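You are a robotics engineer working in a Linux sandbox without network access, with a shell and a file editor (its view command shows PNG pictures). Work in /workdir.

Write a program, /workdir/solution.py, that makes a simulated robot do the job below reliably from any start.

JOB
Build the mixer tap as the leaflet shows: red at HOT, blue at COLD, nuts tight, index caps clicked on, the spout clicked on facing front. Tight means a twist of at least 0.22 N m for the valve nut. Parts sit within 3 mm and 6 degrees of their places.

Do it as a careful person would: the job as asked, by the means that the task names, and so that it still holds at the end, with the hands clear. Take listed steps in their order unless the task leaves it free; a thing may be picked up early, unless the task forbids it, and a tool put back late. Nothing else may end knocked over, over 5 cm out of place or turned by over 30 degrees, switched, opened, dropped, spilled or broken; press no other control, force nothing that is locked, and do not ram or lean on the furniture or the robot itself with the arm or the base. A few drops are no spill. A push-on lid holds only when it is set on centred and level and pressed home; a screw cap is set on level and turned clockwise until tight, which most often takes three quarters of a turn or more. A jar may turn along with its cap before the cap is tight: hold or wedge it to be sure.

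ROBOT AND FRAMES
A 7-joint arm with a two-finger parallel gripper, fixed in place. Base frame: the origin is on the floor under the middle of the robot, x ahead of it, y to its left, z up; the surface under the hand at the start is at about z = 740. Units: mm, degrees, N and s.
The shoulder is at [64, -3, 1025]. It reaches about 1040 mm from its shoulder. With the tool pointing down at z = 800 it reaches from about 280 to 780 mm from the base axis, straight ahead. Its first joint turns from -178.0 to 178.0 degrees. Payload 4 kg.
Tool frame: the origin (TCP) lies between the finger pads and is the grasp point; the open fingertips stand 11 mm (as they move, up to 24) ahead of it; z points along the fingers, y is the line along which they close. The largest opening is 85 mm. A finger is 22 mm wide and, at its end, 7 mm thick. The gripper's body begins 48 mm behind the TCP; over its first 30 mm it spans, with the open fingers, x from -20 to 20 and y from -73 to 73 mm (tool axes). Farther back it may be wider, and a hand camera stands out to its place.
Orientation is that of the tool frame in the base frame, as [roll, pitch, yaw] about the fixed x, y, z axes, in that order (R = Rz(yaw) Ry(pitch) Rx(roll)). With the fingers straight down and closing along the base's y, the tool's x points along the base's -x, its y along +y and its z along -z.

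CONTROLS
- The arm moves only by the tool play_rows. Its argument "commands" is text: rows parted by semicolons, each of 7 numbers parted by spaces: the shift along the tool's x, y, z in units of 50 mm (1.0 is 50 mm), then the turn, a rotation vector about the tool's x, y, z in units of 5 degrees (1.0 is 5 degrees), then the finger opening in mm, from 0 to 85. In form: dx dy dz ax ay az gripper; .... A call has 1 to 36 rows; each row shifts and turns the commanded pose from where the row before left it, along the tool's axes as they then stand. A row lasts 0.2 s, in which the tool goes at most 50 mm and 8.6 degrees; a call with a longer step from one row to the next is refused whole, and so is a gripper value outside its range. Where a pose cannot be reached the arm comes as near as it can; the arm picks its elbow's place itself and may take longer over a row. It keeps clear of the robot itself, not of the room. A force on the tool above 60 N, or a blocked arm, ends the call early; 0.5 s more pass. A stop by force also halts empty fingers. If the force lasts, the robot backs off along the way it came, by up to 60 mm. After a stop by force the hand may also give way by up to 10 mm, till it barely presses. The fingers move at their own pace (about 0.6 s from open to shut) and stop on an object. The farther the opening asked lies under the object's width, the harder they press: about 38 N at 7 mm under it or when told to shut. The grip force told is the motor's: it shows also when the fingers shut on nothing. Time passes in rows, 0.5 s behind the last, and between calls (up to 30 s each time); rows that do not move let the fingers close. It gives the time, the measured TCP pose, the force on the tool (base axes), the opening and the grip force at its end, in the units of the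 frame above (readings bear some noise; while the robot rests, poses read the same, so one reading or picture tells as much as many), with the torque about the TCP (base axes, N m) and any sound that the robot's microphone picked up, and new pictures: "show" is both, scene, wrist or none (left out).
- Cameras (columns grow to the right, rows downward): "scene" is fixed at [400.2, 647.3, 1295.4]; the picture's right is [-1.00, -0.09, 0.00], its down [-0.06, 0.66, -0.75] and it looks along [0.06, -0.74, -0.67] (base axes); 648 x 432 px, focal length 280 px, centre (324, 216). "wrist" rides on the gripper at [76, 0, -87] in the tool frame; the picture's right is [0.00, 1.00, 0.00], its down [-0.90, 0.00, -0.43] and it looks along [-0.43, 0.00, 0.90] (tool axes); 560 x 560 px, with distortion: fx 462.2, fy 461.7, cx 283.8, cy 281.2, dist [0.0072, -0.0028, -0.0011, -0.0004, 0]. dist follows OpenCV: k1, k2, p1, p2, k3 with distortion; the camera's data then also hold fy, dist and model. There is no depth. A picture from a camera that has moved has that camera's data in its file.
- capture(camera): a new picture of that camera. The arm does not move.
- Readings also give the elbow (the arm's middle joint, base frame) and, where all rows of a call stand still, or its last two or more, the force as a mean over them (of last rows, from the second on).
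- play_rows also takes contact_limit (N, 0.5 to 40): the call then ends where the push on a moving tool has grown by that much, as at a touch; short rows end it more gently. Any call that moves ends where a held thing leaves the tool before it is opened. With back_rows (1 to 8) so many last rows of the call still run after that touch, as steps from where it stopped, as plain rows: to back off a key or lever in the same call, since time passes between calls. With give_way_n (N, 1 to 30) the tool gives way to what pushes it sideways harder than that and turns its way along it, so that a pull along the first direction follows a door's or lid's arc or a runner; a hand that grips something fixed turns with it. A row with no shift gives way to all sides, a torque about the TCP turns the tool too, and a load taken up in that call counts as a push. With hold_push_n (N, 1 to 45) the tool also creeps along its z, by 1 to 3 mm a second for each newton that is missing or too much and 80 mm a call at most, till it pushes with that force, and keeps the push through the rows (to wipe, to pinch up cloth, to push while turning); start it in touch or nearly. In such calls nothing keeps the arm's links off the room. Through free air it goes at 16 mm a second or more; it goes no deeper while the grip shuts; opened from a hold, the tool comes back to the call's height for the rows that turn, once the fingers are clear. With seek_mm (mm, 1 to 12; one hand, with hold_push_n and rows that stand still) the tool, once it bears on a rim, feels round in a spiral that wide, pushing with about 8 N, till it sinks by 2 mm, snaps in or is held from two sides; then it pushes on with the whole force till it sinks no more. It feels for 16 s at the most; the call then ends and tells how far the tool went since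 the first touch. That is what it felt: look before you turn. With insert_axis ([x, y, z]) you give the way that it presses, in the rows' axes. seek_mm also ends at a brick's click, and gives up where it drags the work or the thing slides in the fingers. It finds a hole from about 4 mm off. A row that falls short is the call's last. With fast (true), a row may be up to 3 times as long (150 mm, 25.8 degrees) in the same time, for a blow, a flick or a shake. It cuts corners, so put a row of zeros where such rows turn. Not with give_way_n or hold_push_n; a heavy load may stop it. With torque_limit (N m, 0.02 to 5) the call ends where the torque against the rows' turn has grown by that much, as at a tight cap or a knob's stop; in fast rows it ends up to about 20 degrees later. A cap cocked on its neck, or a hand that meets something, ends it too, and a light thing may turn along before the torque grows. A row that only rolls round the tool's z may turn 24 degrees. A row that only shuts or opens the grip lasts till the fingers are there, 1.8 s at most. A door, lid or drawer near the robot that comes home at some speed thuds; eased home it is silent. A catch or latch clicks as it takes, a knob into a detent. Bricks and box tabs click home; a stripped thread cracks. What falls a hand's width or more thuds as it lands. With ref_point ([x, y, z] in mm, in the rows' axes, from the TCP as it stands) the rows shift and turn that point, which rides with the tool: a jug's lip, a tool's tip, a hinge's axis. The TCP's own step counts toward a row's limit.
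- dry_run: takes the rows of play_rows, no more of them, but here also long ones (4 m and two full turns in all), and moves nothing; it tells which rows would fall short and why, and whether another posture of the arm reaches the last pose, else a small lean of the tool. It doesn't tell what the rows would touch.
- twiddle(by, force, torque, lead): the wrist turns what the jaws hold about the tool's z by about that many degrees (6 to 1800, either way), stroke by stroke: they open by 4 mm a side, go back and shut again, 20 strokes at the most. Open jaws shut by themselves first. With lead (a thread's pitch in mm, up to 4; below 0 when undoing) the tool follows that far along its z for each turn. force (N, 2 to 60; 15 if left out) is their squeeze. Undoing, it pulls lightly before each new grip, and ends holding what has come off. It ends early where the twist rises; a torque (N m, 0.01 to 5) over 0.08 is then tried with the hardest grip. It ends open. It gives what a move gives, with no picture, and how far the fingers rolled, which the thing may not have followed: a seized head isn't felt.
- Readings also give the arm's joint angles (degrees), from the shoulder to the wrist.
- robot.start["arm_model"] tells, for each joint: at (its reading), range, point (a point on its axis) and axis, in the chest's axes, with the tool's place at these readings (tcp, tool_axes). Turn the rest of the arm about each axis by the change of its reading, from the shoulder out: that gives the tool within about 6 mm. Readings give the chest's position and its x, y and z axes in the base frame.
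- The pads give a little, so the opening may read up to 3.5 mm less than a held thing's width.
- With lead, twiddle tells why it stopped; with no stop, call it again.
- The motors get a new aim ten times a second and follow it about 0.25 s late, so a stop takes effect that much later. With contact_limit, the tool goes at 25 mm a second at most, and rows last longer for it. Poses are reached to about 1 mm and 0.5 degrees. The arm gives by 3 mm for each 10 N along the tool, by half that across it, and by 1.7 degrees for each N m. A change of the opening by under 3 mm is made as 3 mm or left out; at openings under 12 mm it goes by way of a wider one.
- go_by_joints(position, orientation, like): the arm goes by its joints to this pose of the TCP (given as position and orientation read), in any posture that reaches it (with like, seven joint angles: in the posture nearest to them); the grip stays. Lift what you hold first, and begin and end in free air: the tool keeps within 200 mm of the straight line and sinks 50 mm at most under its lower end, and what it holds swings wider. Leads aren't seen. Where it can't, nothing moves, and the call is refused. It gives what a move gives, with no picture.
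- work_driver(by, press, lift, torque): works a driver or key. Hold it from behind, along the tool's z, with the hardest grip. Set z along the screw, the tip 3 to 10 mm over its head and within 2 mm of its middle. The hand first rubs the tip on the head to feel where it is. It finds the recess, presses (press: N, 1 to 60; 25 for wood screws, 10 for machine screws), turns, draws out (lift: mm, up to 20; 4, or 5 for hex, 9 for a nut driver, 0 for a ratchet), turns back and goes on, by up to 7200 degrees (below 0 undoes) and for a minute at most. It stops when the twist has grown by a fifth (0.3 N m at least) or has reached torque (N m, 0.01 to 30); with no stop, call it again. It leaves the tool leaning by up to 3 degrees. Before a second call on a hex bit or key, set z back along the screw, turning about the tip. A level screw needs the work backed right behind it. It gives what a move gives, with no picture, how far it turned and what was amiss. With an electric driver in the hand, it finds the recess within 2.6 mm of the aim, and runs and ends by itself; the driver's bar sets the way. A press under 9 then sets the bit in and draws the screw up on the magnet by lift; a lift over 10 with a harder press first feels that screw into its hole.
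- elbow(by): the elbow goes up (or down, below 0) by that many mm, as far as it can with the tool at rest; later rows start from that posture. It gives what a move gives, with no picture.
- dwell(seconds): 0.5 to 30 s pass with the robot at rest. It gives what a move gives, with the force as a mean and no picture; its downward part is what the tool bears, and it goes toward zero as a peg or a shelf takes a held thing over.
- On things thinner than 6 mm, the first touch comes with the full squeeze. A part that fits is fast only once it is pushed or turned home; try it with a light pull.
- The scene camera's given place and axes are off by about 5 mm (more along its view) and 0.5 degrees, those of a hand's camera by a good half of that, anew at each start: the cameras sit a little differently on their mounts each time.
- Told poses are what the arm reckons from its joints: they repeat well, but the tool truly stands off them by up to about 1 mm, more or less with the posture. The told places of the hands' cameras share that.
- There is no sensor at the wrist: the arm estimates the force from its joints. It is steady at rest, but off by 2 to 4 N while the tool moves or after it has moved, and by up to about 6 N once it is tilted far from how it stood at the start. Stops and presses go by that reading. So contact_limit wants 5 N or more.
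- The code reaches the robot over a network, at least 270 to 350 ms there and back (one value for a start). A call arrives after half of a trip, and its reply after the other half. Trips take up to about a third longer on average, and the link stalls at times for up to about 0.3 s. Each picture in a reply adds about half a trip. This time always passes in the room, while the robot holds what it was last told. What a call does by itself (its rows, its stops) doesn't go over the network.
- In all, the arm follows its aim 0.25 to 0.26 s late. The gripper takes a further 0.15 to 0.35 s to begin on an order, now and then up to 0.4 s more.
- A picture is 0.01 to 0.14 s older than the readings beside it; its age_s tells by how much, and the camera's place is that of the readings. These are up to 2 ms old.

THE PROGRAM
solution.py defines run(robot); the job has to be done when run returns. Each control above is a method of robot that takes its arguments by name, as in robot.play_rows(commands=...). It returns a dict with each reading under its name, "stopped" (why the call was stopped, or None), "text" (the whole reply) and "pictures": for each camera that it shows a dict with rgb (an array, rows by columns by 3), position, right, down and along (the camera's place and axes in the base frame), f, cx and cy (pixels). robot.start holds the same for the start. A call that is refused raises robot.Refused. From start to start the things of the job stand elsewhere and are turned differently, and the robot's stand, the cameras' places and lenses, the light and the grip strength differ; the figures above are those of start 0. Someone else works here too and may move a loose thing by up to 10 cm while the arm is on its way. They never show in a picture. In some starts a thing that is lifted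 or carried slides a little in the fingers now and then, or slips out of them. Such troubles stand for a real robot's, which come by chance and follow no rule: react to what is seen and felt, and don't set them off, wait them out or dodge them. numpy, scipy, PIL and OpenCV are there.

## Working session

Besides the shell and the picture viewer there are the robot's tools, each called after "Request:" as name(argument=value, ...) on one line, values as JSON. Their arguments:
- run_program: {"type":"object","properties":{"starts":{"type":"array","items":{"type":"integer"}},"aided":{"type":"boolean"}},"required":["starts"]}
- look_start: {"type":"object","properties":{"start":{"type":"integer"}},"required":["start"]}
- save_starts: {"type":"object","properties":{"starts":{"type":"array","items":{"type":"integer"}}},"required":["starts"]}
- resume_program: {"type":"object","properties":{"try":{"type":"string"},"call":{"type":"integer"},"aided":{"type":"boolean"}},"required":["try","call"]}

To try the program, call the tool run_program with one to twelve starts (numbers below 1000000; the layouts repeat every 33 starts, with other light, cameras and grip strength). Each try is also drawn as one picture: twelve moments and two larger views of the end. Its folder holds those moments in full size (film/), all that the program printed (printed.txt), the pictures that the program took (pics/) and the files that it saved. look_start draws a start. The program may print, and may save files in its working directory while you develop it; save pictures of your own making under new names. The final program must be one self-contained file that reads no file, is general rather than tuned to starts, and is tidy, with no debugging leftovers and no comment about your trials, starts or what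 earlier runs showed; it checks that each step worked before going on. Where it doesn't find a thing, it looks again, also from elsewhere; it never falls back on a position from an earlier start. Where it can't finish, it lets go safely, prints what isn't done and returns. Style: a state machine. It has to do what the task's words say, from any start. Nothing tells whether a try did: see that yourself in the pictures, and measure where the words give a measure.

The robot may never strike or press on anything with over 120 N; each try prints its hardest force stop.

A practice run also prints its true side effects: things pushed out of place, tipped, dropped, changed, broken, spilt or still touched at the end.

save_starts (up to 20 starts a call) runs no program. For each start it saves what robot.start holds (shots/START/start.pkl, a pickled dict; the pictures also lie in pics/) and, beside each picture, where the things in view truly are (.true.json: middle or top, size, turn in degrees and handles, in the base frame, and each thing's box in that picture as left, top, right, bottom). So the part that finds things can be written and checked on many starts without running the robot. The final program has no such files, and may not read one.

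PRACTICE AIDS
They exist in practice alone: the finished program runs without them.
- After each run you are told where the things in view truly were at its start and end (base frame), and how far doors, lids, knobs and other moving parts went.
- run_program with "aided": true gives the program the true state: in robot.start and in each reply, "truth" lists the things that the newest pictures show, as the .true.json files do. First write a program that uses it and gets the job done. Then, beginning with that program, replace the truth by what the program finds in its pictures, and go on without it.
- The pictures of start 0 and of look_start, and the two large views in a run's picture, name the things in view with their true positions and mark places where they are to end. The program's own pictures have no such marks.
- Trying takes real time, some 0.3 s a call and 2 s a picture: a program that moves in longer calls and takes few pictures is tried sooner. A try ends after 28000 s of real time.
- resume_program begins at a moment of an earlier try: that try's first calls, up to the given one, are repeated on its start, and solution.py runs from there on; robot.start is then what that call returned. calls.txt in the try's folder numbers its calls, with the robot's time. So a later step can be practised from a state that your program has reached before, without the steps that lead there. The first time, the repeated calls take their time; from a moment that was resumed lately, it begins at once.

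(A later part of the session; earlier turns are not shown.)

```bash
cd /workdir && ls && wc -l src/*.py && cat src/30_arm.py
```

```text
__pycache__
dev
pics
runs
shots
solution.py
src
start0
view
   77 src/10_head.py
  130 src/20_parts.py
  211 src/30_arm.py
  197 src/40_eye.py
  134 src/45_find.py
  234 src/46_outline.py
   86 src/48_world.py
  335 src/50_plan.py
  546 src/60_job.py
 1950 total
# ---------------------------------------------------------------- the arm and the hand

CAMERA_AT = np.array([76.0, 0.0, -87.0])
CAMERA_LEAN = 25.4
PAD_WIDTH = 22.0


def fingertip(gap):
    """How far the fingertips stand ahead of the TCP; they swing on an arc as they open."""
    return 24.4 - 57 + np.sqrt(57 ** 2 - (max(gap - 10, 0) / 2) ** 2)


def hand_spheres(gap):
    """The fingers, gripper, camera and wrist as spheres (x, y, z, radius) in the tool frame."""
    half, tip = gap / 2, fingertip(gap)
    joints = np.array([[half + 3.5, tip - 3.5, 3.5], [half + 6.5, tip - 11, 6.5], [half + 7, tip - 34, 7],
                       [half + 18, tip - 48, 11], [max(54, half + 19), -71, 12], [25, -90, 14]])
    links = np.vstack([np.linspace(a, b, 3, endpoint=False) for a, b in zip(joints, joints[1:])])
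    spheres = [(edge * (12 - r if z > tip - 20 else 7.5), side * y, z, r)
               for y, z, r in links for side in (-1, 1) for edge in (-1, 1)]
    spheres += [(0, y, -68, 21) for y in (-20, 0, 20)]
    spheres += [(0, 0, z, 39.5) for z in range(-118, -240, -18)] + [(0, 0, z, 48) for z in (-265, -290, -315)]
    spheres += [(80, 0, -97, 19), (52, 0, -110, 11), (-40, 0, -93, 17), (-40, 0, -107, 17)]
    spheres += [(56, y, -147, 17) for y in (-31, -10, 10, 31)]
    return np.array(spheres, float)


class Kinematics:
    """The arm as a shoulder, an elbow and a wrist: enough to judge reach and to choose postures."""

    def __init__(self, start):
        model = start["arm_model"]
        axes, origin = np.array(start["chest axes"]), np.array(start["chest position"])
        points = np.array(model["point"] + [model["tcp"]]) @ axes + origin
        self.shoulder = at_height(points[0], points[1][2])
        self.upper, self.fore, self.hand = (np.linalg.norm(points[b] - points[a])
                                            for a, b in ((1, 3), (3, 5), (5, 7)))
        self.limits = np.array(model["range"]) + np.outer([8, 8, 8, 12, 8, 6, 22], [1, -1])

    def azimuth(self, point):
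        return bearing(np.asarray(point)[:2] - self.shoulder[:2])

    def joints(self, pose):
        """Joint angles with the elbow up, or None where the pose is not comfortably reached."""
        wrist = pose[0] - self.hand * pose[1][:, 2] - self.shoulder
        span = np.linalg.norm(wrist)
        bend = (span ** 2 - self.upper ** 2 - self.fore ** 2) / (2 * self.upper * self.fore)
        if abs(bend) >= 1:
            return None
        q4 = np.arccos(bend)
        q2 = np.arccos(wrist[2] / span) - np.arctan2(self.fore * np.sin(q4), self.upper + self.fore * bend)
        q1, q2, q4 = bearing(wrist), np.degrees(q2), np.degrees(q4)
        m = (about_z(q1) @ about_y(q2 + q4)).T @ pose[1] @ about_z(180)
        q5 = -wrap(bearing(m[:, 2]), 180)
        m = about_z(q5) @ m
        q6 = np.degrees(np.arctan2(m[0, 2], m[2, 2]))
        q7 = -bearing((about_y(-q6) @ m)[:, 0])
        q = np.array([q1, q2, 0.0, q4, q5, q6, q7])
        return q if np.all((q > self.limits[:, 0]) & (q < self.limits[:, 1])) else None

    def pose(self, q):
        upper = about_z(q[0]) @ about_y(q[1])
        fore = upper @ about_z(-q[2]) @ about_y(q[3])
        tool = fore @ about_z(-q[4]) @ about_y(q[5]) @ about_z(180 - q[6])
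        return self.shoulder + self.upper * upper[:, 2] + self.fore * fore[:, 2] + self.hand * tool[:, 2], tool

    def swing(self, start, q0, end, q1):
        """The poses passed when the joints go evenly from one posture to another."""
        off0, off1 = start[0] - self.pose(q0)[0], end[0] - self.pose(q1)[0]
        n = int(max(np.abs(q1 - q0).max() / 6, np.linalg.norm(end[0] - start[0]) / 12, 2))
        poses = []
        for t in np.linspace(0, 1, n + 1):
            position, rotation = self.pose(q0 + t * (q1 - q0))
            poses.append((position + (1 - t) * off0 + t * off1, rotation))
        return poses

    def eased(self, pose):
        """The pose, leaning outwards or inwards as far as the reach demands; None if that does not help."""
        axis = about_z(self.azimuth(pose[0])) @ [0, -1 if apart(pose[0], self.shoulder) > 450 else 1, 0]
        for lean in range(0, 31, 2):
            candidate = pose[0], turn(lean * axis) @ pose[1]
            if self.joints(candidate) is not None:
                return candidate
        return None


def clearance(poses, spheres, blocks):
    """Least gap, up to 40 mm, between spheres that ride on the tool and upright blocks."""
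    centres = np.concatenate([spheres[:, :3] @ r.T + p for p, r in poses])
    radii = np.tile(spheres[:, 3], len(poses))
    low = centres[:, 2] - radii < blocks[:, 4].max() + 40
    centres, radii = centres[low], radii[low]
    if not len(centres):
        return 40.0
    margin = blocks[:, 2:3] + np.hypot(blocks[:, 5:6], blocks[:, 6:7]) + 90
    near = np.all((blocks[:, :2] > centres[:, :2].min(0) - margin)
                  & (blocks[:, :2] < centres[:, :2].max(0) + margin), axis=1)
    x, y, radius, foot, top, half_x, half_y, yaw = blocks[near].T
    offset = (centres[:, 0:1] - x + 1j * (centres[:, 1:2] - y)) * np.exp(-1j * np.radians(yaw))
    level = np.hypot(np.maximum(np.abs(offset.real) - half_x, 0), np.maximum(np.abs(offset.imag) - half_y, 0))
    upright = np.maximum(centres[:, 2:3] - top, foot - centres[:, 2:3])
    gaps = np.hypot(np.maximum(level - radius, 0), np.maximum(upright, 0)) - radii[:, None]
    return float(gaps.min(initial=40.0))


class Dropped(Exception):
    """The held part has left the fingers."""


class Trouble(Exception):
    """A step did not go as planned; the message says how."""


class Hand:
    """Moves the robot. Rows are relative, so it keeps track of the commanded pose."""

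    def __init__(self, robot):
        self.robot = robot
        self.reading = robot.start
        self.aim = self.pose
        self.opening = 85.0
        self.snapped = False

    @property
    def pose(self):
        rotation = Rotation.from_euler("xyz", self.reading["orientation"], degrees=True)
        return np.array(self.reading["position"], float), rotation.as_matrix()

    @property
    def joints(self):
        return np.array(self.reading["joint angles"], float)

    @property
    def gap(self):
        return self.reading["finger_gap"]

    @property
    def force(self):
        return np.array(self.reading.get("mean force", self.reading["ft_force"]), float)

    def take(self, reply):
        """Notes a reply and returns why the call stopped, if it did."""
        self.reading = reply
        self.snapped |= any(word in reply["text"].partition("heard")[2] for word in ("snap", "click"))
        stopped = reply["stopped"]
        if stopped:
            self.aim = self.pose
            if "left the tool" in stopped:
                raise Dropped("it slipped out of the fingers")
        return stopped

    def play(self, poses, **options):
        """Goes through the poses, one a row. Returns why it stopped early, or None."""
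        for first in range(0, len(poses), 36):
            path, rows = [self.aim] + poses[first:first + 36], []
            for (p, r), (position, rotation) in zip(path, path[1:]):
                row = [*(r.T @ (position - p) / 50), *(turn_vector(r.T @ rotation) / 5), self.opening]
                rows.append(" ".join(f"{value:.5f}" for value in row))
            reply = self.robot.play_rows(commands=";".join(rows), **options)
            self.aim = path[-1]
            stopped = self.take(reply)
            if stopped and "on the row's line" in stopped:
                self.aim = min((pose for a, b in zip(path, path[1:]) for pose in line(a, b, 0.2)),
                               key=lambda pose: np.linalg.norm(pose[0] - self.pose[0]))
            if stopped:
                return stopped
        return None

    def move(self, pose, step=20.0, rest=1, **options):
        return self.play(line(self.aim, pose, step) + [pose] * rest, **options)

    def shift(self, offset, step=20.0, rest=1, **options):
        return self.move((self.aim[0] + offset, self.aim[1]), step, rest, **options)

    def grip(self, opening):
        self.opening = float(np.clip(opening, 0, 85))
        self.play([self.aim] * 2)

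    def trim(self):
        """After a move through free air: makes up for any drift of the commanded pose."""
        if apart3(self.aim, self.pose) > 1.6:
            goal, self.aim = self.aim, self.pose
            self.move(goal, 6)

    def unload(self):
        """Takes the push off what the hand rests on."""
        self.shift((self.pose[0] - self.aim[0]) * UP, 4)

    def seek(self, width):
        """Feels round on a rim till the held part sinks."""
        down = -self.aim[1].T @ UP
        self.play([self.aim] * 2, hold_push_n=10, seek_mm=width, insert_axis=down.tolist())
        self.aim = self.pose

    def swing(self, poses, joints):
        """Goes by the joints along these poses; in halves where they bow out too far for one call."""
        points = np.array([position for position, _ in poses])
        chord = np.linspace(points[0], points[-1], len(points))
        if len(poses) > 4 and (np.linalg.norm(points - chord, axis=1).max() > 140
                               or points[:, 2].min() < chord[:, 2].min() - 35):
            half = len(poses) // 2
            middle = self.joints + (joints - self.joints) * half / (len(poses) - 1)
            return self.swing(poses[:half + 1], middle) or self.swing(poses[half:], joints)
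        angles = Rotation.from_matrix(poses[-1][1]).as_euler("xyz", degrees=True)
        try:
            reply = self.robot.go_by_joints(position=points[-1].tolist(), orientation=angles.tolist(),
                                            like=joints.tolist())
        except self.robot.Refused:
            return self.play([pose for a, b in zip(poses, poses[1:]) for pose in line(a, b, 30)] + poses[-1:])
        self.aim = poses[-1]
        return self.take(reply)
```

```bash
cd /workdir && cat src/50_plan.py
```

```text
# ---------------------------------------------------------------- choosing poses and paths

LOOK_BACK = 75.0        # the hand looks at a part from this far behind the grasp
LEANS = (0, 2, 5, -5, 8, -10, 12, -15, 16, 20, 25, 30, 35, 40, 45, 50)
LEAST_ROOM = 3.0
HANDY = 500.0           # distance from the shoulder at which the hand can lean every way
LOW_LEANS = (-41, 63)   # the hand's range of lean with the fingertips on the bench
SITES = [(x, y, 0) for x in range(-170, 191, 40) for y in range(-340, 341, 40)]
STRAIGHT = [np.zeros(3)]
SIDEWAYS = [about_z(angle) @ [length, 0, 0] for length in (20, 45) for angle in range(0, 360, 45)]
DRAGS = [about_z(angle) @ [length, 0, 0] for length in (30, 55, 80) for angle in range(0, 360, 15)]
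# Where a fallen part may come between the pads, best first: how far up from their tips and how far off their middle.
BITES = [(9, 0), (6, 0), (3, 0), (6, 7), (6, -7), (3, 7), (3, -7), (1, 0), (-1, 0)]
IN_PLACE = np.zeros(3), np.eye(3)


@dataclass
class Hold:
    """How a part sits in the hand: its foot in the tool frame, and how the hand leans and heads while it is upright.

    The spout may also be held by its arch, where the tube has bent by some angle.
    """
    kind: Kind
    lean: float
    foot: np.ndarray
    spin: float = 0.0
    bend: float = 0.0

    @classmethod
    def planned(cls, kind, lean):
        """The lowest corner of the fingertips stays at the kind's height, whatever the lean."""
        up = attitude(0, lean).T @ UP
        if kind is SPOUT:
            return cls(kind, lean, -kind.tips * up)
        back = 0 if kind is HANDLE else np.clip(lean / 3, -6, 6)
        on_axis = np.array([-back, 0, fingertip(kind.width)])
        return cls(kind, lean, on_axis - (kind.tips + (PAD_WIDTH / 2 - abs(back)) * abs(up[0])) * up)

    def pose(self, foot, heading):
        """The hand's pose that has the part standing upright on this foot."""
        rotation = attitude(heading, self.lean)
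        return foot - rotation @ self.foot, rotation

    def tilts(self):
        """The tilts at which the hand can set the part on the bench, the least first.

        One that cannot stand on its edge is let go a little past that, to tip onto its foot.
        """
        edge = 78 if self.kind is HANDLE else 90
        tilts = (edge, -edge) if self.kind is SPOUT else (0, edge, -edge, 180)
        return [tilt for tilt in tilts if LOW_LEANS[0] <= wrap(self.lean - tilt) <= LOW_LEANS[1]]

    def spheres(self):
        """The part as spheres in the tool frame, also where it would hang if it slid."""
        blocks = part_blocks(self.kind) + [column(0, 0, self.kind.shape[0][0], 0, -self.kind.slack)]
        beads = np.array([(x, y, z, radius) for x, y, radius, foot, top, *_ in blocks
                          for z in np.linspace(foot + min(radius, 12), max(top - radius, foot + 12), 4)], float)
        to_tool = about_x(-self.bend) @ attitude(self.spin, self.lean)
        return np.column_stack([self.foot + beads[:, :3] @ to_tool, beads[:, 3]])


@dataclass
class Access:
    """A way to a part: the hold, the hand's heading, and how far beside the part the hand comes down."""
    cost: float
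    hold: Hold
    heading: float
    slide: np.ndarray


def backed(pose, distance):
    return pose[0] - distance * pose[1][:, 2], pose[1]


def lifted(pose, distance):
    return pose[0] + distance * UP, pose[1]


def balls(points, radius):
    return np.column_stack([points, np.full(len(points), radius)])


def crowding(room):
    """The cost of passing something this closely."""
    return 300 / np.clip(room, 0.5, 25)


def open_for(kind):
    return max(kind.width + 14, 30)


class Planner:
    """Chooses poses that the arm reaches and paths that keep clear of what stands on the bench."""

    def __init__(self, arm, world):
        self.arm, self.world = arm, world

    def reaches(self, *poses):
        return all(self.arm.joints(pose) is not None for pose in poses)

    @staticmethod
    def sees(pose, point, blocks):
        """Whether no block hides a point from the hand's camera."""
        camera = pose[0] + pose[1] @ CAMERA_AT
        sight = np.linspace(camera, point + 30 * unit(camera - point), 16)
        return clearance([IN_PLACE], balls(sight, 9), blocks) > 0

    def view(self, target, distance, slant=0.0, heading=None):
        """A free pose whose camera looks at the target, as nearly `slant` degrees from straight down as it can."""
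        heading = self.arm.azimuth(target) if heading is None else heading
        spheres, blocks = hand_spheres(85), self.world.blocks()
        for angle in sorted(range(-6, 45, 3), key=lambda angle: abs(angle - slant - 0.5)):
            rotation = attitude(heading, CAMERA_LEAN + angle)
            pose = target - distance * attitude(heading, angle)[:, 2] - rotation @ CAMERA_AT, rotation
            if self.reaches(pose) and clearance([pose], spheres, blocks) > 20:
                return pose
        return None

    def headings(self, hold, thing):
        """The headings from which a part can be gripped: a handle between its arms, the spout across its arch."""
        if thing.kind is SPOUT:
            return [thing.yaw + hold.spin]
        if thing.kind is HANDLE:
            return thing.yaw + np.arange(45, 360, 90)
        return self.arm.azimuth(thing.place) + np.arange(-130, 131, 6.5)

    def gate(self, pose, slide):
        """Where the hand comes down before it slides to a pose."""
        return self.arm.eased((pose[0] + slide + 6 * UP, pose[1])) if slide.any() else pose

    def ends(self, access, place):
        """The poses on a way in: where the hand looks from, its gate, and where it grips."""
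        pose = access.hold.pose(place, access.heading)
        gate = self.gate(pose, access.slide) or pose
        return self.arm.eased(backed(gate, LOOK_BACK)), gate, pose

    def access(self, hold, thing, slides=STRAIGHT, shun=()):
        """The best way for the open hand to a part and up again, or None. It shuns the given headings."""
        spheres, blocks = hand_spheres(open_for(hold.kind)), self.world.around(thing)
        arch = thing.blocks(part_blocks(SPOUT)[3:]) if thing.kind is SPOUT else None
        best = None
        for heading in self.headings(hold, thing):
            pose = hold.pose(thing.place, heading)
            most = clearance([pose], spheres, blocks) if self.reaches(pose) else -np.inf
            aside = abs(wrap(heading - self.arm.azimuth(thing.place)))
            for slide in slides if most >= LEAST_ROOM else ():
                cost = 0.6 * abs(hold.lean) + 0.03 * aside + 0.3 * np.linalg.norm(slide)
                cost += sum(40 for other in shun if abs(wrap(heading - other)) < 50)
                if best and best.cost < cost + crowding(most):
                    continue
                gate = self.gate(pose, slide)
                look, high = (gate and self.arm.eased(move(gate, LOOK_BACK)) for move in (backed, lifted))
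                if not (look and high):
                    continue
                room = clearance(line(gate, pose, 10) + line(gate, look, 12) + line(gate, high, 12), spheres, blocks)
                if arch is not None:
                    room = min(room, clearance(line(look, pose, 10), spheres, arch))
                cost += crowding(room) + 30 * (not self.sees(look, thing.place + hold.kind.height * UP, blocks))
                if room >= LEAST_ROOM and (not best or cost < best.cost):
                    best = Access(cost, hold, heading, slide)
        return best

    def placing(self, hold, station):
        """The best way to set a held part on its place, or None."""
        return self.access(hold, self.world.seated(hold.kind, station))

    def grasp(self, part, station):
        """The best grasp from which the part can also be fitted, or None.

        Where something overhangs the part, the hand comes down beside it and slides in.
        """
        best = None
        for slides in (STRAIGHT, SIDEWAYS):
            for lean in LEANS:
                if best and best.cost < 0.6 * abs(lean) + 17 + 20 * (slides is SIDEWAYS):
                    break
                taking = self.access(Hold.planned(part.kind, lean), part, slides)
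                if taking and (not best or taking.cost < best.cost) and self.placing(taking.hold, station):
                    best = taking
        return best

    @staticmethod
    def grips(part):
        """The grips on a fallen part in which the hand points well down: lean, spin, bend, place and rotation."""
        spout = part.kind is SPOUT
        level = bearing(part.axes[2]) if part.tilt % 180 > 5 else 0
        spins = {SPOUT: (0, 180), HANDLE: (0, 90, 180, 270)}.get(part.kind, level + np.arange(0, 360, 15))
        for bend, spin, lean in itertools.product(range(0, 181 if spout else 1, 30), spins, range(-180, 180, 3)):
            rotation = part.axes @ about_x(-bend) @ attitude(spin, lean)
            if (rotation[2, 2] < -np.cos(np.radians(LOW_LEANS[1])) and abs(rotation[2, 1]) < 0.45 + 0.2 * spout
                    and (not spout or 50 <= abs(lean) <= 130)):
                yield lean, spin * spout, bend, part.foot + part.axes @ on_arch(bend) if bend else part.waist, rotation

    def strokes(self, hold, part):
        """How often a part has yet to be picked up, after this hold, before it is the right way up.

        The spout is fitted straight away if it lay flat, so that its pose in the hand is well known.
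        """
        if part.kind is SPOUT and not hold.bend and abs(part.axes[2, 0]) > 0.999 and self.placing(hold, "middle"):
            return 0
        return min((round(abs(tilt) / 90) for tilt in hold.tilts()), default=9)

    def pick(self, part):
        """The grip on a fallen part that does most to right it: the strokes left, the hold and the pose; or None."""
        kind, best = part.kind, None
        blocks = np.vstack([self.world.blocks(), column(0, 0, 1500, BENCH)])
        shut, opened = hand_spheres(kind.girth), hand_spheres(kind.girth + 14)
        for lean, spin, bend, place, rotation in self.grips(part):
            flank = np.outer(np.linspace(-1, 1, 9), attitude(spin, lean)[2]) * kind.shape[0][1] / 2
            for depth, aside in BITES:
                pose = place + rotation @ [aside, 0, depth - fingertip(kind.girth)], rotation
                back = self.reaches(pose) and self.arm.eased(backed(pose, LOOK_BACK))
                if not back:
                    break
                on_pads = np.mean((np.abs(flank[:, 0] - aside) < PAD_WIDTH / 2 - 1) & (flank[:, 2] < depth - 1))
                if on_pads < 0.3 or clearance([pose], shut, blocks) < 1.8:
                    continue
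                room = clearance(line(back, pose, 15) + [lifted(pose, 20)], opened, blocks[:-1])
                if room < 1.5:
                    continue
                hold = Hold(kind, lean, rotation.T @ (part.foot - pose[0]), spin, bend)
                cost = crowding(room) - 6 * depth + 3 * abs(aside) + 60 * abs(rotation[2, 1]) + 20 * rotation[2, 2]
                cost += sum(0.25 * abs(wrap(lean - tilt) - 10) for tilt in hold.tilts()[:1])
                if not best or cost < best[0]:
                    strokes = self.strokes(hold, part)
                    cost += strokes * (40 if kind is SPOUT else 1000)
                    if strokes < 9 and (not best or cost < best[0]):
                        best = cost, strokes, hold, pose
                break
        return best and best[1:]

    def nips(self, part):
        """The poses in which the fingers hold a part end to end, if it lies on its side."""
        length, spheres = part.kind.height, hand_spheres(part.kind.height)
        middle = part.foot + length / 2 * part.axes[:, 2]
        rotations = [attitude(bearing(part.axes[:, 2]) + side, lean)
                     for lean in (0, 15, -15, 30, -30, 45) for side in (90, -90)]
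        poses = [(middle + r @ [aside, 0, depth - fingertip(length)], r) for depth, aside in BITES[:7] for r in rotations]
        return [pose for pose in poses if abs(part.tilt - 90) < 20 and part.kind not in (HANDLE, SPOUT)
                and clearance([pose], spheres, np.array([column(0, 0, 1500, BENCH)])) > 1.8]

    def presses(self, part):
        """The poses in which the shut fingertips rest on a part's top."""
        top = at_height(part.waist, max(spot[2] for spot in part.spots if apart(spot, part.waist) < 26))
        slants = [turn(about_z(side) @ [slant, 0, 0]) for slant in (0, 10, 20, 30, 40, 50)
                  for side in range(0, 360 if slant else 1, 30)]
        return [(top - r @ [*np.clip(-30 * r[2, :2], [-9, -5], [9, 5]), fingertip(0)], r) for slant in slants
                for r in (slant @ attitude(self.arm.azimuth(top) + aside) for aside in range(-150, 151, 30))]

    def drag(self, part):
        """How the fingers can draw a part into the open: their opening, their pose on it and the shift; or None."""
        blocks, spots = self.world.blocks(), balls(part.spots, 0)
        least = min(clearance([IN_PLACE], spots, blocks), 3) - 1

        def openness(shift):
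            place = part.waist + shift
            funnel = np.array([(*(place + height * UP), 22 + 0.3 * height) for height in range(10, 250, 25)])
            beyond = abs(apart(place, self.arm.shoulder) - HANDY) - 200
            return clearance([IN_PLACE], funnel, blocks) - max(beyond, 0) - 0.1 * np.linalg.norm(shift)

        shifts = [shift for shift in sorted(DRAGS, key=openness, reverse=True)
                  if clearance(line(IN_PLACE, (shift, np.eye(3)), 5), spots, blocks) >= least]
        for opening, poses, sink in ((part.kind.height + 12, self.nips(part), 0), (0, self.presses(part), 6)):
            spheres = hand_spheres(opening)
            poses = [pose for pose in poses if self.reaches(pose, backed(pose, 50))
                     and clearance(line(backed(pose, 50), lifted(pose, -sink), 10), spheres, blocks) > 1.5]
            for shift, pose in itertools.product(shifts, poses[:40]):
                end = pose[0] + shift, pose[1]
                path = line(pose, end, 8) + line(end, backed(end, 50), 10)
                if self.reaches(end, path[-1]) and clearance(path, spheres, blocks) > 1.5:
                    return opening, pose, shift
        return None

    def site(self, hold, near, station):
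        """A free place to set a held part down, from which it can be taken further: its rest and the hand's pose."""
        kind, blocks = hold.kind, self.world.blocks()
        spheres = np.vstack([hand_spheres(kind.girth + 14), hold.spheres()])
        spots = sorted(self.world.tap.point(SITES),
                       key=lambda spot: apart(spot, near) + 1.5 * abs(apart(spot, self.arm.shoulder) - HANDY))
        for tilt, spot, aside in itertools.product(hold.tilts(), spots, (0, 45, -45, 90, -90)):
            heading = self.arm.azimuth(spot) + aside
            rest = Fallen(kind, np.zeros(3), about_z(heading) @ about_y(tilt) @ about_z(-hold.spin) @ about_x(hold.bend))
            rest.foot = spot - at_height(rest.waist, rest.spots[:, 2].min())
            rotation = attitude(heading, hold.lean - tilt)
            pose = rest.foot - rotation @ hold.foot, rotation
            poses = [pose, lifted(pose, 50), backed(pose, 50)]
            if not self.reaches(*poses) or clearance(poses, spheres, blocks) < 25:
                continue
            if tilt == 0 and self.grasp(Thing(spot, heading, kind), station):
                return rest, pose
            again = tilt and self.pick(rest)
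            if again and (again[0] < round(abs(tilt) / 90) or kind is HANDLE and tilt != 180):
                return rest, pose
        raise Trouble("there is no free place to set it down")

    def route(self, start, joints, goal, spheres, straight=False):
        """The lowest clear way: straight up to one pose, across to another, straight down.

        The way across is that of the joints or, if asked for and the joints can follow, a straight one.
        Returns its poses and whether it is straight.
        """
        blocks = self.world.blocks()
        lofty = np.vstack([blocks, column(0, 0, 1500, BENCH + RED_VALVE.height)])
        least = min(3, clearance([start, goal], spheres, blocks) - 1)
        for least, height in itertools.product((least, least - 15), np.r_[0, BENCH + np.arange(100, 421, 15)]):
            up, down = (pose if pose[0][2] >= height else self.arm.eased(lifted(pose, height - pose[0][2]))
                        for pose in (start, goal))
            if up is None or down is None:
                continue
            across = [up] + line(up, down, 6, 2.5)
            direct = straight and self.reaches(*across) and np.abs(
                np.diff([self.arm.joints(pose) for pose in across], axis=0)).max() < 12
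            if not direct:
                across = self.arm.swing(up, joints if up is start else self.arm.joints(up),
                                        down, self.arm.joints(down))
            if (clearance(across, spheres, lofty) >= 14
                    and clearance(line(start, up, 12) + line(down, goal, 12), spheres, blocks) >= least):
                return across, direct
        raise Trouble("there is no clear way for the hand")

    def nut_stroke(self, foot):
        """The heading at which a clockwise stroke on a nut begins, and the stroke's length."""
        hold, spheres = Hold.planned(NUT, 0), hand_spheres(NUT.width + 12)
        blocks = self.world.around(Thing(foot, 0, NUT))
        offsets = np.arange(135, -136, -15)
        poses = [hold.pose(foot, self.arm.azimuth(foot) + offset) for offset in offsets]
        free = [self.reaches(pose, lifted(pose, 60)) and clearance([pose], spheres, blocks) > 6 for pose in poses]
        runs = [(n, -abs(offsets[i] + offsets[i + n]), i) for n in range(3, 13) for i in range(len(offsets) - n)
                if all(free[i:i + n + 1])]
        if not runs:
            raise Trouble("there is no room to turn the nut")
        n, _, first = max(runs)
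        return self.arm.azimuth(foot) + offsets[first], 15 * n
```

```bash
cd /workdir && cat src/60_job.py
```

```text
# ---------------------------------------------------------------- the job

TOUCH = 10.0            # N at which a part that is being fitted has met something
BUMP = 14.0             # N at which the moving hand has met something
MOST_PUSH = 32.0        # N on a part that has to click
MOST_TORQUE = 1.0       # N m on a part that is being aimed
MOST_TWIST = 6.0        # degrees by which a handle or the spout may stand askew
MOST_SETBACKS = 12      # in one step
SURVEY_HEIGHT = 450.0
# The spots that are photographed, in the plate's frame, and the slant of the view; glare spoils any one view.
SURVEY = ([(-130, y, 0) for y in (330, 110, -110, -330)] + [(150, y, 0) for y in (-330, -110, 110, 330)]
          + [(110, y, 24) for y in (240, 0, -240)] + [(-70, y, 18) for y in (-240, 0, 240)])
# Poses from which the camera is calibrated on the tap: x, y, height, heading and lean in the plate's frame.
CALIBRATION_POSES = [(-60, 0, 190, 0, 40), (0, 0, 210, 0, 0), (0, 0, 210, 95, 0), (0, 90, 160, 90, 0),
                     (0, 0, 210, -95, 0), (0, -90, 160, -90, 0)]


class Job:
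    """The state machine. Each state is a method that returns the next state, or None at the end."""

    def __init__(self, robot):
        self.robot = robot
        self.hand, self.arm, self.world = Hand(robot), Kinematics(robot.start), World()
        self.planner = Planner(self.arm, self.world)
        self.mount = np.zeros(6)
        self.outlooks = []      # the poses from which the bench is surveyed
        self.views = []         # what they showed at first
        self.suspects = []      # where a lost part may be, and how it seems to lie
        self.todo = list(STEPS)
        self.setbacks = 0
        self.part = None        # the part of the present step, where it last stood
        self.access = None      # the hand's way to it
        self.hold = None        # how it sits in the hand, while it does
        self.turned = False     # whether it has been tightened or aimed since it was fitted

    @property
    def kind(self):
        return self.todo[0][0]

    @property
    def station(self):
        return self.todo[0][1]

    def run(self):
        state = self.seek_tap
        while state:
            try:
                state = state()
            except (Dropped, Trouble, ValueError, ArithmeticError, self.robot.Refused) as problem:
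                state = self.setback(problem)
        for kind, station in self.todo:
            print(f"Not done: {kind.name} ({station})")

    def count_setback(self, problem):
        print(f"{self.kind.name} ({self.station}): {problem}" if self.todo else problem)
        self.setbacks += 1

    def setback(self, problem):
        """Chooses the state in which to go on after something went wrong."""
        self.count_setback(problem)
        self.suspects = []
        if isinstance(problem, Dropped) and self.hold:
            over_its_place = apart(self.foot(), self.world.station(self.station)) < 12
            self.hold = None
            if over_its_place:
                self.count_in()
        if self.setbacks > MOST_SETBACKS + 3:
            return self.let_go
        return self.set_down if self.hold else self.withdraw

    def count_in(self):
        self.part = self.world.seated(self.kind, self.station)
        self.world.fitted.append(self.part)

    # ------------------------------------------------------------ moving and looking

    def guarded(self, pose, step=10.0, rest=1):
        if self.hand.move(pose, step, rest, contact_limit=BUMP):
            raise Trouble("the hand met something")

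    def retreat(self, pose, step=10.0):
        self.hand.move(self.arm.eased(pose) or pose, step, 2)

    def close_on(self, width, tolerance=2.5):
        self.hand.grip(0)
        if abs(self.hand.gap - width) > tolerance:
            raise Trouble(f"the fingers closed to {self.hand.gap:.0f} mm, not on it")

    def travel(self, goal):
        """Goes to a pose over whatever stands on the bench."""
        hand = self.hand
        if goal is None or not self.planner.reaches(goal):
            raise Trouble("the place is out of reach")
        if apart3(hand.aim, goal) < 3 and np.linalg.norm(turn_vector(hand.aim[1].T @ goal[1])) < 2:
            return
        spheres = np.vstack([hand_spheres(hand.gap)] + ([self.hold.spheres()] if self.hold else []))
        across, straight = self.planner.route(hand.aim, hand.joints, goal, spheres,
                                              bool(self.hold) and self.hold.kind is SPOUT)
        if apart3(across[0], hand.aim) > 1:
            self.guarded(across[0])
        if hand.play(across[1:]) if straight else hand.swing(across, self.arm.joints(across[-1])):
            raise Trouble("the arm was stopped on its way")
        if apart3(hand.aim, goal) > 1:
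            self.guarded(goal, rest=2)

    def look(self, pose=None):
        if pose is not None:
            self.travel(pose)
        picture = self.robot.capture(camera="wrist")["pictures"]["wrist"]
        return View(picture, self.hand.pose, self.hand.gap, self.mount)

    def look_down(self, spots, height=SURVEY_HEIGHT, slant=0.0):
        """Views of these spots on the bench, as far as the arm reaches."""
        self.hand.grip(85)
        poses = [self.planner.view(spot, height, slant) for spot in spots]
        return [self.look(pose) for pose in poses if pose]

    def look_closely(self, part):
        """Unhindered views of a part from up to four sides; along its axis where it lies on its side."""
        planner, middle = self.planner, part.spots.mean(0)
        blocks = self.world.blocks(without=Thing(part.foot, 0, part.kind))
        facing = self.arm.azimuth(middle)
        first = bearing(part.axes[:, 2]) if 30 < part.tilt < 150 else facing + 40
        distance = 400 if part.kind is SPOUT else 260
        poses = []
        for heading in sorted(first + np.arange(0, 360, 90), key=lambda heading: wrap(heading - facing)):
            tries = [planner.view(middle, distance + back, slant, heading + aside)
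                     for back, slant in ((0, 27), (60, 12)) for aside in (0, 30, -30)]
            poses += [pose for pose in tries if pose and planner.sees(pose, middle, blocks)][:1]
        if len(poses) < 2:
            poses += [planner.view(middle, distance + 80, slant) for slant in (0, 30)]
        self.hand.grip(85)
        return [self.look(pose) for pose in poses if pose]

    def look_at_stand(self):
        """The spout, if it is on its stand."""
        stand = self.world.stand
        views = self.look_down([stand.point([0, ARCH, 0])], 420, 20)
        return views and spout_on_stand(views, stand)

    def foot(self):
        """Where the held part's foot is."""
        position, rotation = self.hand.pose
        return position + rotation @ self.hold.foot

    # ------------------------------------------------------------ states: getting to know the bench

    def seek_tap(self):
        """Sweeps over the bench, first towards the robot's front, till two sockets show the tap's labels."""
        start, sockets = self.arm.azimuth(self.robot.start["position"]), []
        for radius, swing in itertools.product((560, 700, 630), (0, -20, -40, -60, -80, -100, 20, 40, 60, 80)):
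            spot = self.arm.shoulder + about_z(start + swing * np.copysign(1, start)) @ [radius, 0, 0]
            for view in self.look_down([at_height(spot, BENCH)], 480, 18):
                for socket in find_sockets(view):
                    for tap in [plate_between(socket, other) for other in sockets
                                if abs(apart(socket, other) - 2 * SOCKET_Y) < 8]:
                        for side in [hot_side(closer, tap) for closer in self.look_down([tap.place], 480, 18)]:
                            if side:
                                self.world.tap, self.world.hot_side = tap, side
                                return self.survey
                    sockets.append(socket)
        print("The tap was not found.")
        return None

    def survey(self):
        """Photographs the bench round the tap and finds the tall things in the arm's way."""
        world = self.world
        self.outlooks = [pose for x, y, slant in SURVEY
                         if (pose := self.planner.view(world.tap.point([x, y, 0]), SURVEY_HEIGHT, slant))]
        self.views = [self.look(pose) for pose in self.outlooks]
        world.leaflet = find_leaflet(self.views, world.tap)
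        for spot in ((125, -60, 0), (125, 60, 0), (125, -180, 0), (125, 180, 0)):
            world.stand = world.stand or find_stand(self.look_down([world.tap.point(spot)], 420, 20), world.tap)
        if not world.stand:
            raise Trouble("the spout's stand was not found")
        world.loose = [world.stand]
        return self.calibrate

    def calibrate(self):
        """Measures the tap and the camera's mount from all round, then lists the loose parts."""
        world = self.world
        poses = [(world.tap.point(pose[:3]), attitude(world.tap.yaw + pose[3], pose[4])) for pose in CALIBRATION_POSES]
        views = [self.look(pose) for pose in poses if self.planner.reaches(pose)]
        mount, tap, share = calibrate(views + self.views[1:3], world.tap)
        if share < 0.5:
            raise Trouble("the tap does not match its pictures")
        self.mount, world.tap = mount, tap
        for view in self.views:
            view.remount(mount)
        world.leaflet = world.leaflet and fit_leaflet(self.views, world.leaflet)
        world.take_stock(self.views)
        world.upright = [part.place for part in world.loose]
        return self.choose

    # ------------------------------------------------------------ states: one part

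    def choose(self):
        """Chooses the part for the present step, and how to grip it."""
        parts = [part for part in self.world.loose if part.kind is self.kind]
        ways = [(access, part) for part in parts
                if self.world.trusts(part) and (access := self.planner.grasp(part, self.station))]
        if ways:
            self.access, self.part = min(ways, key=lambda way: way[0].cost - 30 * min(way[1].score, SURE))
            return self.approach
        self.suspects = [Fallen.like(part) for part in parts]
        return self.examine if parts else self.search

    def approach(self):
        """Goes to the part and measures its place from close by."""
        part = self.part
        on_stand = self.look_at_stand() if self.kind is SPOUT else None
        self.hand.grip(open_for(self.kind))
        view = self.look(self.planner.ends(self.access, part.place)[0])
        seen = on_stand if self.kind is SPOUT else find_again(view, part)
        if not seen:
            raise Trouble("it is not where it was seen")
        part.place, part.yaw = seen.place, seen.yaw
        self.world.notice(view, 150)
        self.access.heading = min(self.planner.headings(self.access.hold, part),
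                                  key=lambda heading: abs(wrap(heading - self.access.heading)))
        return self.grasp

    def grasp(self):
        hand, planned = self.hand, self.access.hold
        _, gate, pose = self.planner.ends(self.access, self.part.place)
        self.guarded(backed(gate, 0.6 * LOOK_BACK))
        self.guarded(gate)
        if self.access.slide.any():
            self.guarded(pose)
        self.close_on(self.kind.width)
        position, rotation = hand.pose
        foot = planned.foot if self.kind is HANDLE else rotation.T @ (self.part.place - position) * [1, 0, 1]
        self.hold = Hold(self.kind, planned.lean, foot)
        self.world.clear_spot(self.kind, self.part.place)
        hand.move(gate, 6, 0)
        self.retreat(lifted(gate, 45), 8)
        return self.carry

    def carry(self):
        """Brings the part over its place on the tap."""
        self.access = self.planner.placing(self.hold, self.station)
        if not self.access:
            raise Trouble("its place is out of reach")
        above = self.world.station(self.station, self.world.top(self.station) + max(16, self.kind.slack + 8))
        self.travel(self.hold.pose(above, self.access.heading))
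        return self.fit

    def fit(self):
        """Lowers the part till it rests; where it sticks at the rim, the hand feels for the way in.

        The spout is only set on loosely, to be aimed before it clicks.
        """
        hand, kind = self.hand, self.kind
        hand.snapped = False
        lowest = self.world.station(self.station, kind.seat + (4 if kind is SPOUT else -10))
        bottom, _ = self.hold.pose(lowest, self.access.heading)
        for width in (5, 8, 12, None):
            hand.shift((bottom - hand.aim[0]) * UP, 2, 0, contact_limit=TOUCH)
            if hand.snapped or self.foot()[2] - BENCH < kind.entry - 4:
                return self.release
            if width:
                hand.seek(width)
        raise Trouble("it does not go on")

    def push_home(self):
        hand = self.hand
        for _ in range(9):
            if hand.snapped or hand.force[2] > MOST_PUSH:
                break
            hand.shift(-3 * UP, 1.5)
        return hand.snapped

    def let_off(self):
        """Opens the hand on a part that has come to rest, and backs it off."""
        self.hand.unload()
        self.hand.grip(open_for(self.kind))
        self.hold = None
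        self.retreat(backed(self.hand.aim, LOOK_BACK))

    def release(self):
        self.let_off()
        self.count_in()
        self.turned = False
        return {NUT: self.tighten, SPOUT: self.check_spout}.get(self.kind, self.check)

    def check(self):
        """Feels with the fingertips how high the part sits. A cap that has not clicked is pressed home."""
        hand, kind, part = self.hand, self.kind, self.part
        self.access = self.planner.access(Hold.planned(kind, 0), part)
        if not self.access:
            raise Trouble("there is no room to feel it")
        above, _, (_, rotation) = self.planner.ends(self.access, part.place)
        self.travel(above)
        hand.grip(kind.straddle)
        seated = part.point([0, 0, kind.height + fingertip(kind.straddle) - NUT_TRAVEL * (kind is NUT)])
        if not hand.move((seated + 12 * UP, rotation), 10, 0, contact_limit=TOUCH):
            hand.move((seated - 14 * UP, rotation), 2, 0, contact_limit=TOUCH)
        clicked = not kind.clicks or hand.pose[0][2] > seated[2] - 2.5 and self.push_home()
        excess = hand.pose[0][2] - seated[2]
        hand.move(above, 10)
        if abs(excess) < 2.5 and clicked:
            return self.tighten if kind is NUT and not self.turned else self.check_handle if kind is HANDLE else self.advance
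        self.count_setback(f"its top is felt {excess:+.0f} mm off its place" if clicked else "it does not click")
        if self.setbacks > MOST_SETBACKS:
            return self.finish
        if kind is NUT and 0 < excess < NUT_TRAVEL + 2:
            return self.tighten
        self.world.fitted.remove(part)
        if excess < -2.5:
            return self.search
        part.place[2] += excess
        hand.grip(open_for(kind))
        return self.grasp

    def check_handle(self):
        """Looks whether the handle's arms stand square to the plate."""
        part = self.part
        self.hand.grip(open_for(HANDLE))
        part.yaw = fit_upright(outline(HANDLE), [self.look()], [Thing(part.place, yaw) for yaw in range(0, 90, 2)],
                               (0.5, 0.3, 1.5)).yaw
        twist = self.world.twist(part)
        if abs(twist) < (MOST_TWIST if self.turned else MOST_TWIST / 2):
            return self.advance
        if self.turned:
            self.turned = False
            raise Trouble(f"it stands {twist:+.0f} degrees askew")
        return self.aim

    def check_spout(self):
        """Looks whether the spout is on the tap and which way it faces."""
        hand, part = self.hand, self.part
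        hand.grip(85)
        poses = [self.planner.view(part.point([0, ARCH, 80]), 330, 30, self.world.tap.yaw + side) for side in (-50, 50)]
        views = [self.look(pose) for pose in poses if pose] or self.look_down([part.place], 400, 20)
        seen = fit_upright(spout_outline(), views, [Thing(part.place, yaw) for yaw in range(0, 360, 3)], (0.7, 1.5, 2))
        if seen.score < 0.04:
            self.world.fitted.remove(part)
            raise Trouble("it is not on the tap")
        part.yaw = seen.yaw
        if not hand.snapped:
            return self.aim
        if abs(self.world.twist(part)) < MOST_TWIST:
            return self.advance
        self.count_setback(f"it is locked {self.world.twist(part):+.0f} degrees off the front")
        return self.finish

    def aim(self):
        """Turns a handle square, or the loose spout to the front, where it is pushed down till it clicks."""
        hand, kind, part = self.hand, self.kind, self.part
        access = self.planner.grasp(part, self.station)
        if not access:
            raise Trouble("there is no room to turn it")
        above, _, pose = self.planner.ends(access, part.place)
        hand.grip(open_for(kind))
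        self.travel(above)
        self.guarded(pose)
        self.close_on(kind.width)
        twist = self.world.twist(part)
        hand.play([access.hold.pose(part.place, access.heading - share * twist)
                   for share in np.linspace(0, 1, 4 + int(abs(twist) / 3))], torque_limit=MOST_TORQUE)
        part.yaw -= twist
        if kind is SPOUT and not self.push_home():
            raise Trouble("it does not click")
        self.turned = True
        self.let_off()
        return self.check_spout if kind is SPOUT else self.check

    def tighten(self):
        """Turns the nut down stroke by stroke, till two strokes in a row end at the tight twist."""
        hand, hold = self.hand, Hold.planned(NUT, 0)
        first, length = self.planner.nut_stroke(self.part.place)

        def pose(turned, heading):
            return hold.pose(self.part.place - min(NUT_PITCH * turned / 360, NUT_TRAVEL) * UP, heading)

        hand.grip(open_for(NUT))
        self.travel(lifted(pose(0, first), 60))
        self.guarded(pose(0, first))
        turned, stops = 0.0, 0
        while stops < 2:
            if turned > 2500:
                raise Trouble("it does not screw down")
            self.close_on(NUT.width)
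            stopped = hand.play([pose(turned + angle, first - angle) for angle in range(15, length + 1, 15)],
                                torque_limit=NUT_TORQUE)
            stroke = wrap(first - length / 2 - bearing(hand.aim[1][:, 0])) + length / 2
            turned += stroke
            stops = 0 if not stopped else stops + 1 if stroke < 45 else 1
            hand.grip(open_for(NUT))
            hand.move(pose(turned, first - stroke), 6, 0)
            if stops < 2:
                hand.play([pose(turned, first - angle) for angle in np.linspace(stroke, 0, int(stroke / 20) + 2)[1:]])
                hand.trim()
        self.turned = True
        hand.move(lifted(hand.aim, LOOK_BACK), 10)
        return self.check

    def advance(self):
        self.todo.pop(0)
        self.setbacks, self.part, self.hand.snapped = 0, None, False
        return self.choose if self.todo else self.finish

    # ------------------------------------------------------------ states: a part that has moved or fallen

    def search(self):
        """Photographs the bench again and lists what has changed there and may be the part."""
        world = self.world
        world.loose = [part for part in world.loose if part.kind is not SPOUT or self.kind is not SPOUT]
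        if self.kind is SPOUT and self.look_at_stand():
            world.loose.append(world.stand)
            world.upright.append(world.stand.place)
            return self.choose
        self.hand.grip(85)
        views = [self.look(pose) for pose in self.outlooks]
        spots = world.tap.point([(x, y, 0) for x, y, _ in SURVEY]) + about_z(100 * self.setbacks) @ [45, 0, 0]
        world.take_stock(views + (self.look_down(spots) if self.setbacks % 3 == 2 else []))
        grid = world.tap.point(np.stack(np.meshgrid(np.arange(-400, 421, 3), np.arange(-600, 601, 3), [10]), -1)[:, :, 0])
        poses = []
        for place in find_changes(views, self.views, grid)[:6]:
            seeing = [view for view in views if view.sample(view.clear, view.project(place))]
            poses += [find_pose(self.kind, sorted(seeing, key=lambda view: apart(view.position, place))[:3], place)
                      ] if seeing else []
        self.suspects = sorted((pose for pose in poses if pose.score > 0.02), key=lambda pose: -pose.score)[:3]
        self.suspects += [Fallen.like(part) for part in world.loose if part.kind is self.kind]
        return self.examine

    def examine(self):
        """Looks closely at where the part may be, to learn whether it is there and how it lies."""
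        world, kind = self.world, self.kind
        if not self.suspects:
            raise Trouble("it is nowhere to be seen")
        guess = self.suspects.pop(0)
        views = self.look_closely(guess)
        part = views and find_pose(kind, views, guess.waist, [(guess.foot, guess.axes)])
        if not part or part.score < 0.04:
            world.loose = [other for other in world.loose if other.kind is not kind or apart(other.place, guess.foot) > 6]
            return self.examine
        if kind is RING and part.tilt > 90:
            part = part.flipped()
        world.clear_spot(kind, part.spots)
        standing = Thing(at_height(part.foot, BENCH), bearing(part.axes[:, 0]), kind, 1.0)
        if part.tilt < 6 and part.foot[2] < BENCH + 5 and self.planner.grasp(standing, self.station):
            world.loose.append(standing)
            world.upright.append(standing.place)
            return self.choose
        self.count_setback(f"it lies at a tilt of {part.tilt:.0f} degrees")
        self.part = part
        return self.pick_up

    def pick_up(self):
        """Grips a fallen part at a lean from which it can be turned towards upright."""
        hand, kind = self.hand, self.kind
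        grip = self.planner.pick(self.part)
        if not grip:
            return self.drag
        strokes, hold, pose = grip
        hand.grip(kind.girth + 14)
        self.travel(self.arm.eased(backed(pose, LOOK_BACK)))
        self.guarded(backed(pose, 0.5 * LOOK_BACK))
        if hand.move(pose, 5, 1, contact_limit=TOUCH):
            if apart3(hand.pose, pose) > 5:
                raise Trouble("the hand met something")
            hand.unload()
        self.close_on(kind.girth, 4)
        position, rotation = hand.pose
        self.hold = hold
        hold.foot[::2] = (rotation.T @ (self.part.foot - position))[::2]
        self.retreat(lifted(hand.aim, 45), 6)
        return self.carry if kind is SPOUT and not strokes else self.set_down

    def drag(self):
        """Draws a part out of a tight spot: nipped end to end, or under the shut fingertips."""
        hand, way = self.hand, self.planner.drag(self.part)
        if not way:
            raise Trouble("the fingers cannot get at it")
        opening, pose, shift = way
        hand.grip(opening)
        self.travel(backed(pose, 50))
        self.guarded(backed(pose, 12))
        if opening:
            self.guarded(pose, 4)
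            hand.grip(0)
        else:
            if not hand.move(lifted(pose, 4), 2, 0, contact_limit=TOUCH):
                hand.shift(-16 * UP, 2, 0, contact_limit=TOUCH)
            hand.move((hand.pose[0] - 2 * UP, pose[1]), 2)
        hand.shift(shift, 4, contact_limit=BUMP)
        hand.grip(opening)
        hand.move(backed(hand.aim, 50), 10)
        self.part.foot = self.part.foot + shift
        self.suspects = [self.part]
        return self.withdraw

    def set_down(self):
        """Sets the held part on a free place, as nearly upright as the hand can, or back on the spout's stand."""
        hand, hold, stand = self.hand, self.hold, self.world.stand
        if self.part is stand:
            self.suspects, pose = [], hold.pose(stand.place, stand.yaw)
        else:
            rest, pose = self.planner.site(hold, self.foot(), self.station)
            self.suspects = [rest]
        self.travel(lifted(pose, 45))
        hand.move(lifted(pose, -8), 2, 0, contact_limit=TOUCH)
        hand.unload()
        return self.withdraw

    # ------------------------------------------------------------ states: setbacks and the end

    def withdraw(self):
        """Opens the hand and backs it off, to try the step anew or to give up."""
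        hand = self.hand
        hand.grip(hand.gap + 14 * bool(hand.opening == 0))
        self.hold = None
        if hand.pose[0][2] < BENCH + 200:
            self.retreat(backed(hand.aim, 50))
        if self.setbacks > MOST_SETBACKS or not self.todo:
            return self.finish
        if not self.world.upright and not self.world.fitted:
            return self.survey if self.world.tap else self.seek_tap
        if any(part is self.part for part in self.world.fitted):
            return self.check_spout if self.kind is SPOUT else self.check
        return self.examine if self.suspects else self.search

    def let_go(self):
        """The last resort: lowers whatever the hand holds till it touches, opens and rises."""
        hand = self.hand
        try:
            if self.hold:
                hand.move((at_height(hand.aim[0], BENCH), hand.aim[1]), 4, 0, contact_limit=TOUCH)
            hand.grip(hand.gap + 14)
            hand.move(backed(hand.aim, LOOK_BACK), 10, contact_limit=BUMP)
        except (Dropped, self.robot.Refused) as problem:
            print(problem)
        return None

    def finish(self):
        """Leaves the hand well clear of the tap."""
        if self.world.tap:
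            self.travel(self.planner.view(self.world.tap.place, SURVEY_HEIGHT, 15))
        return None


def run(robot):
    Job(robot).run()
```

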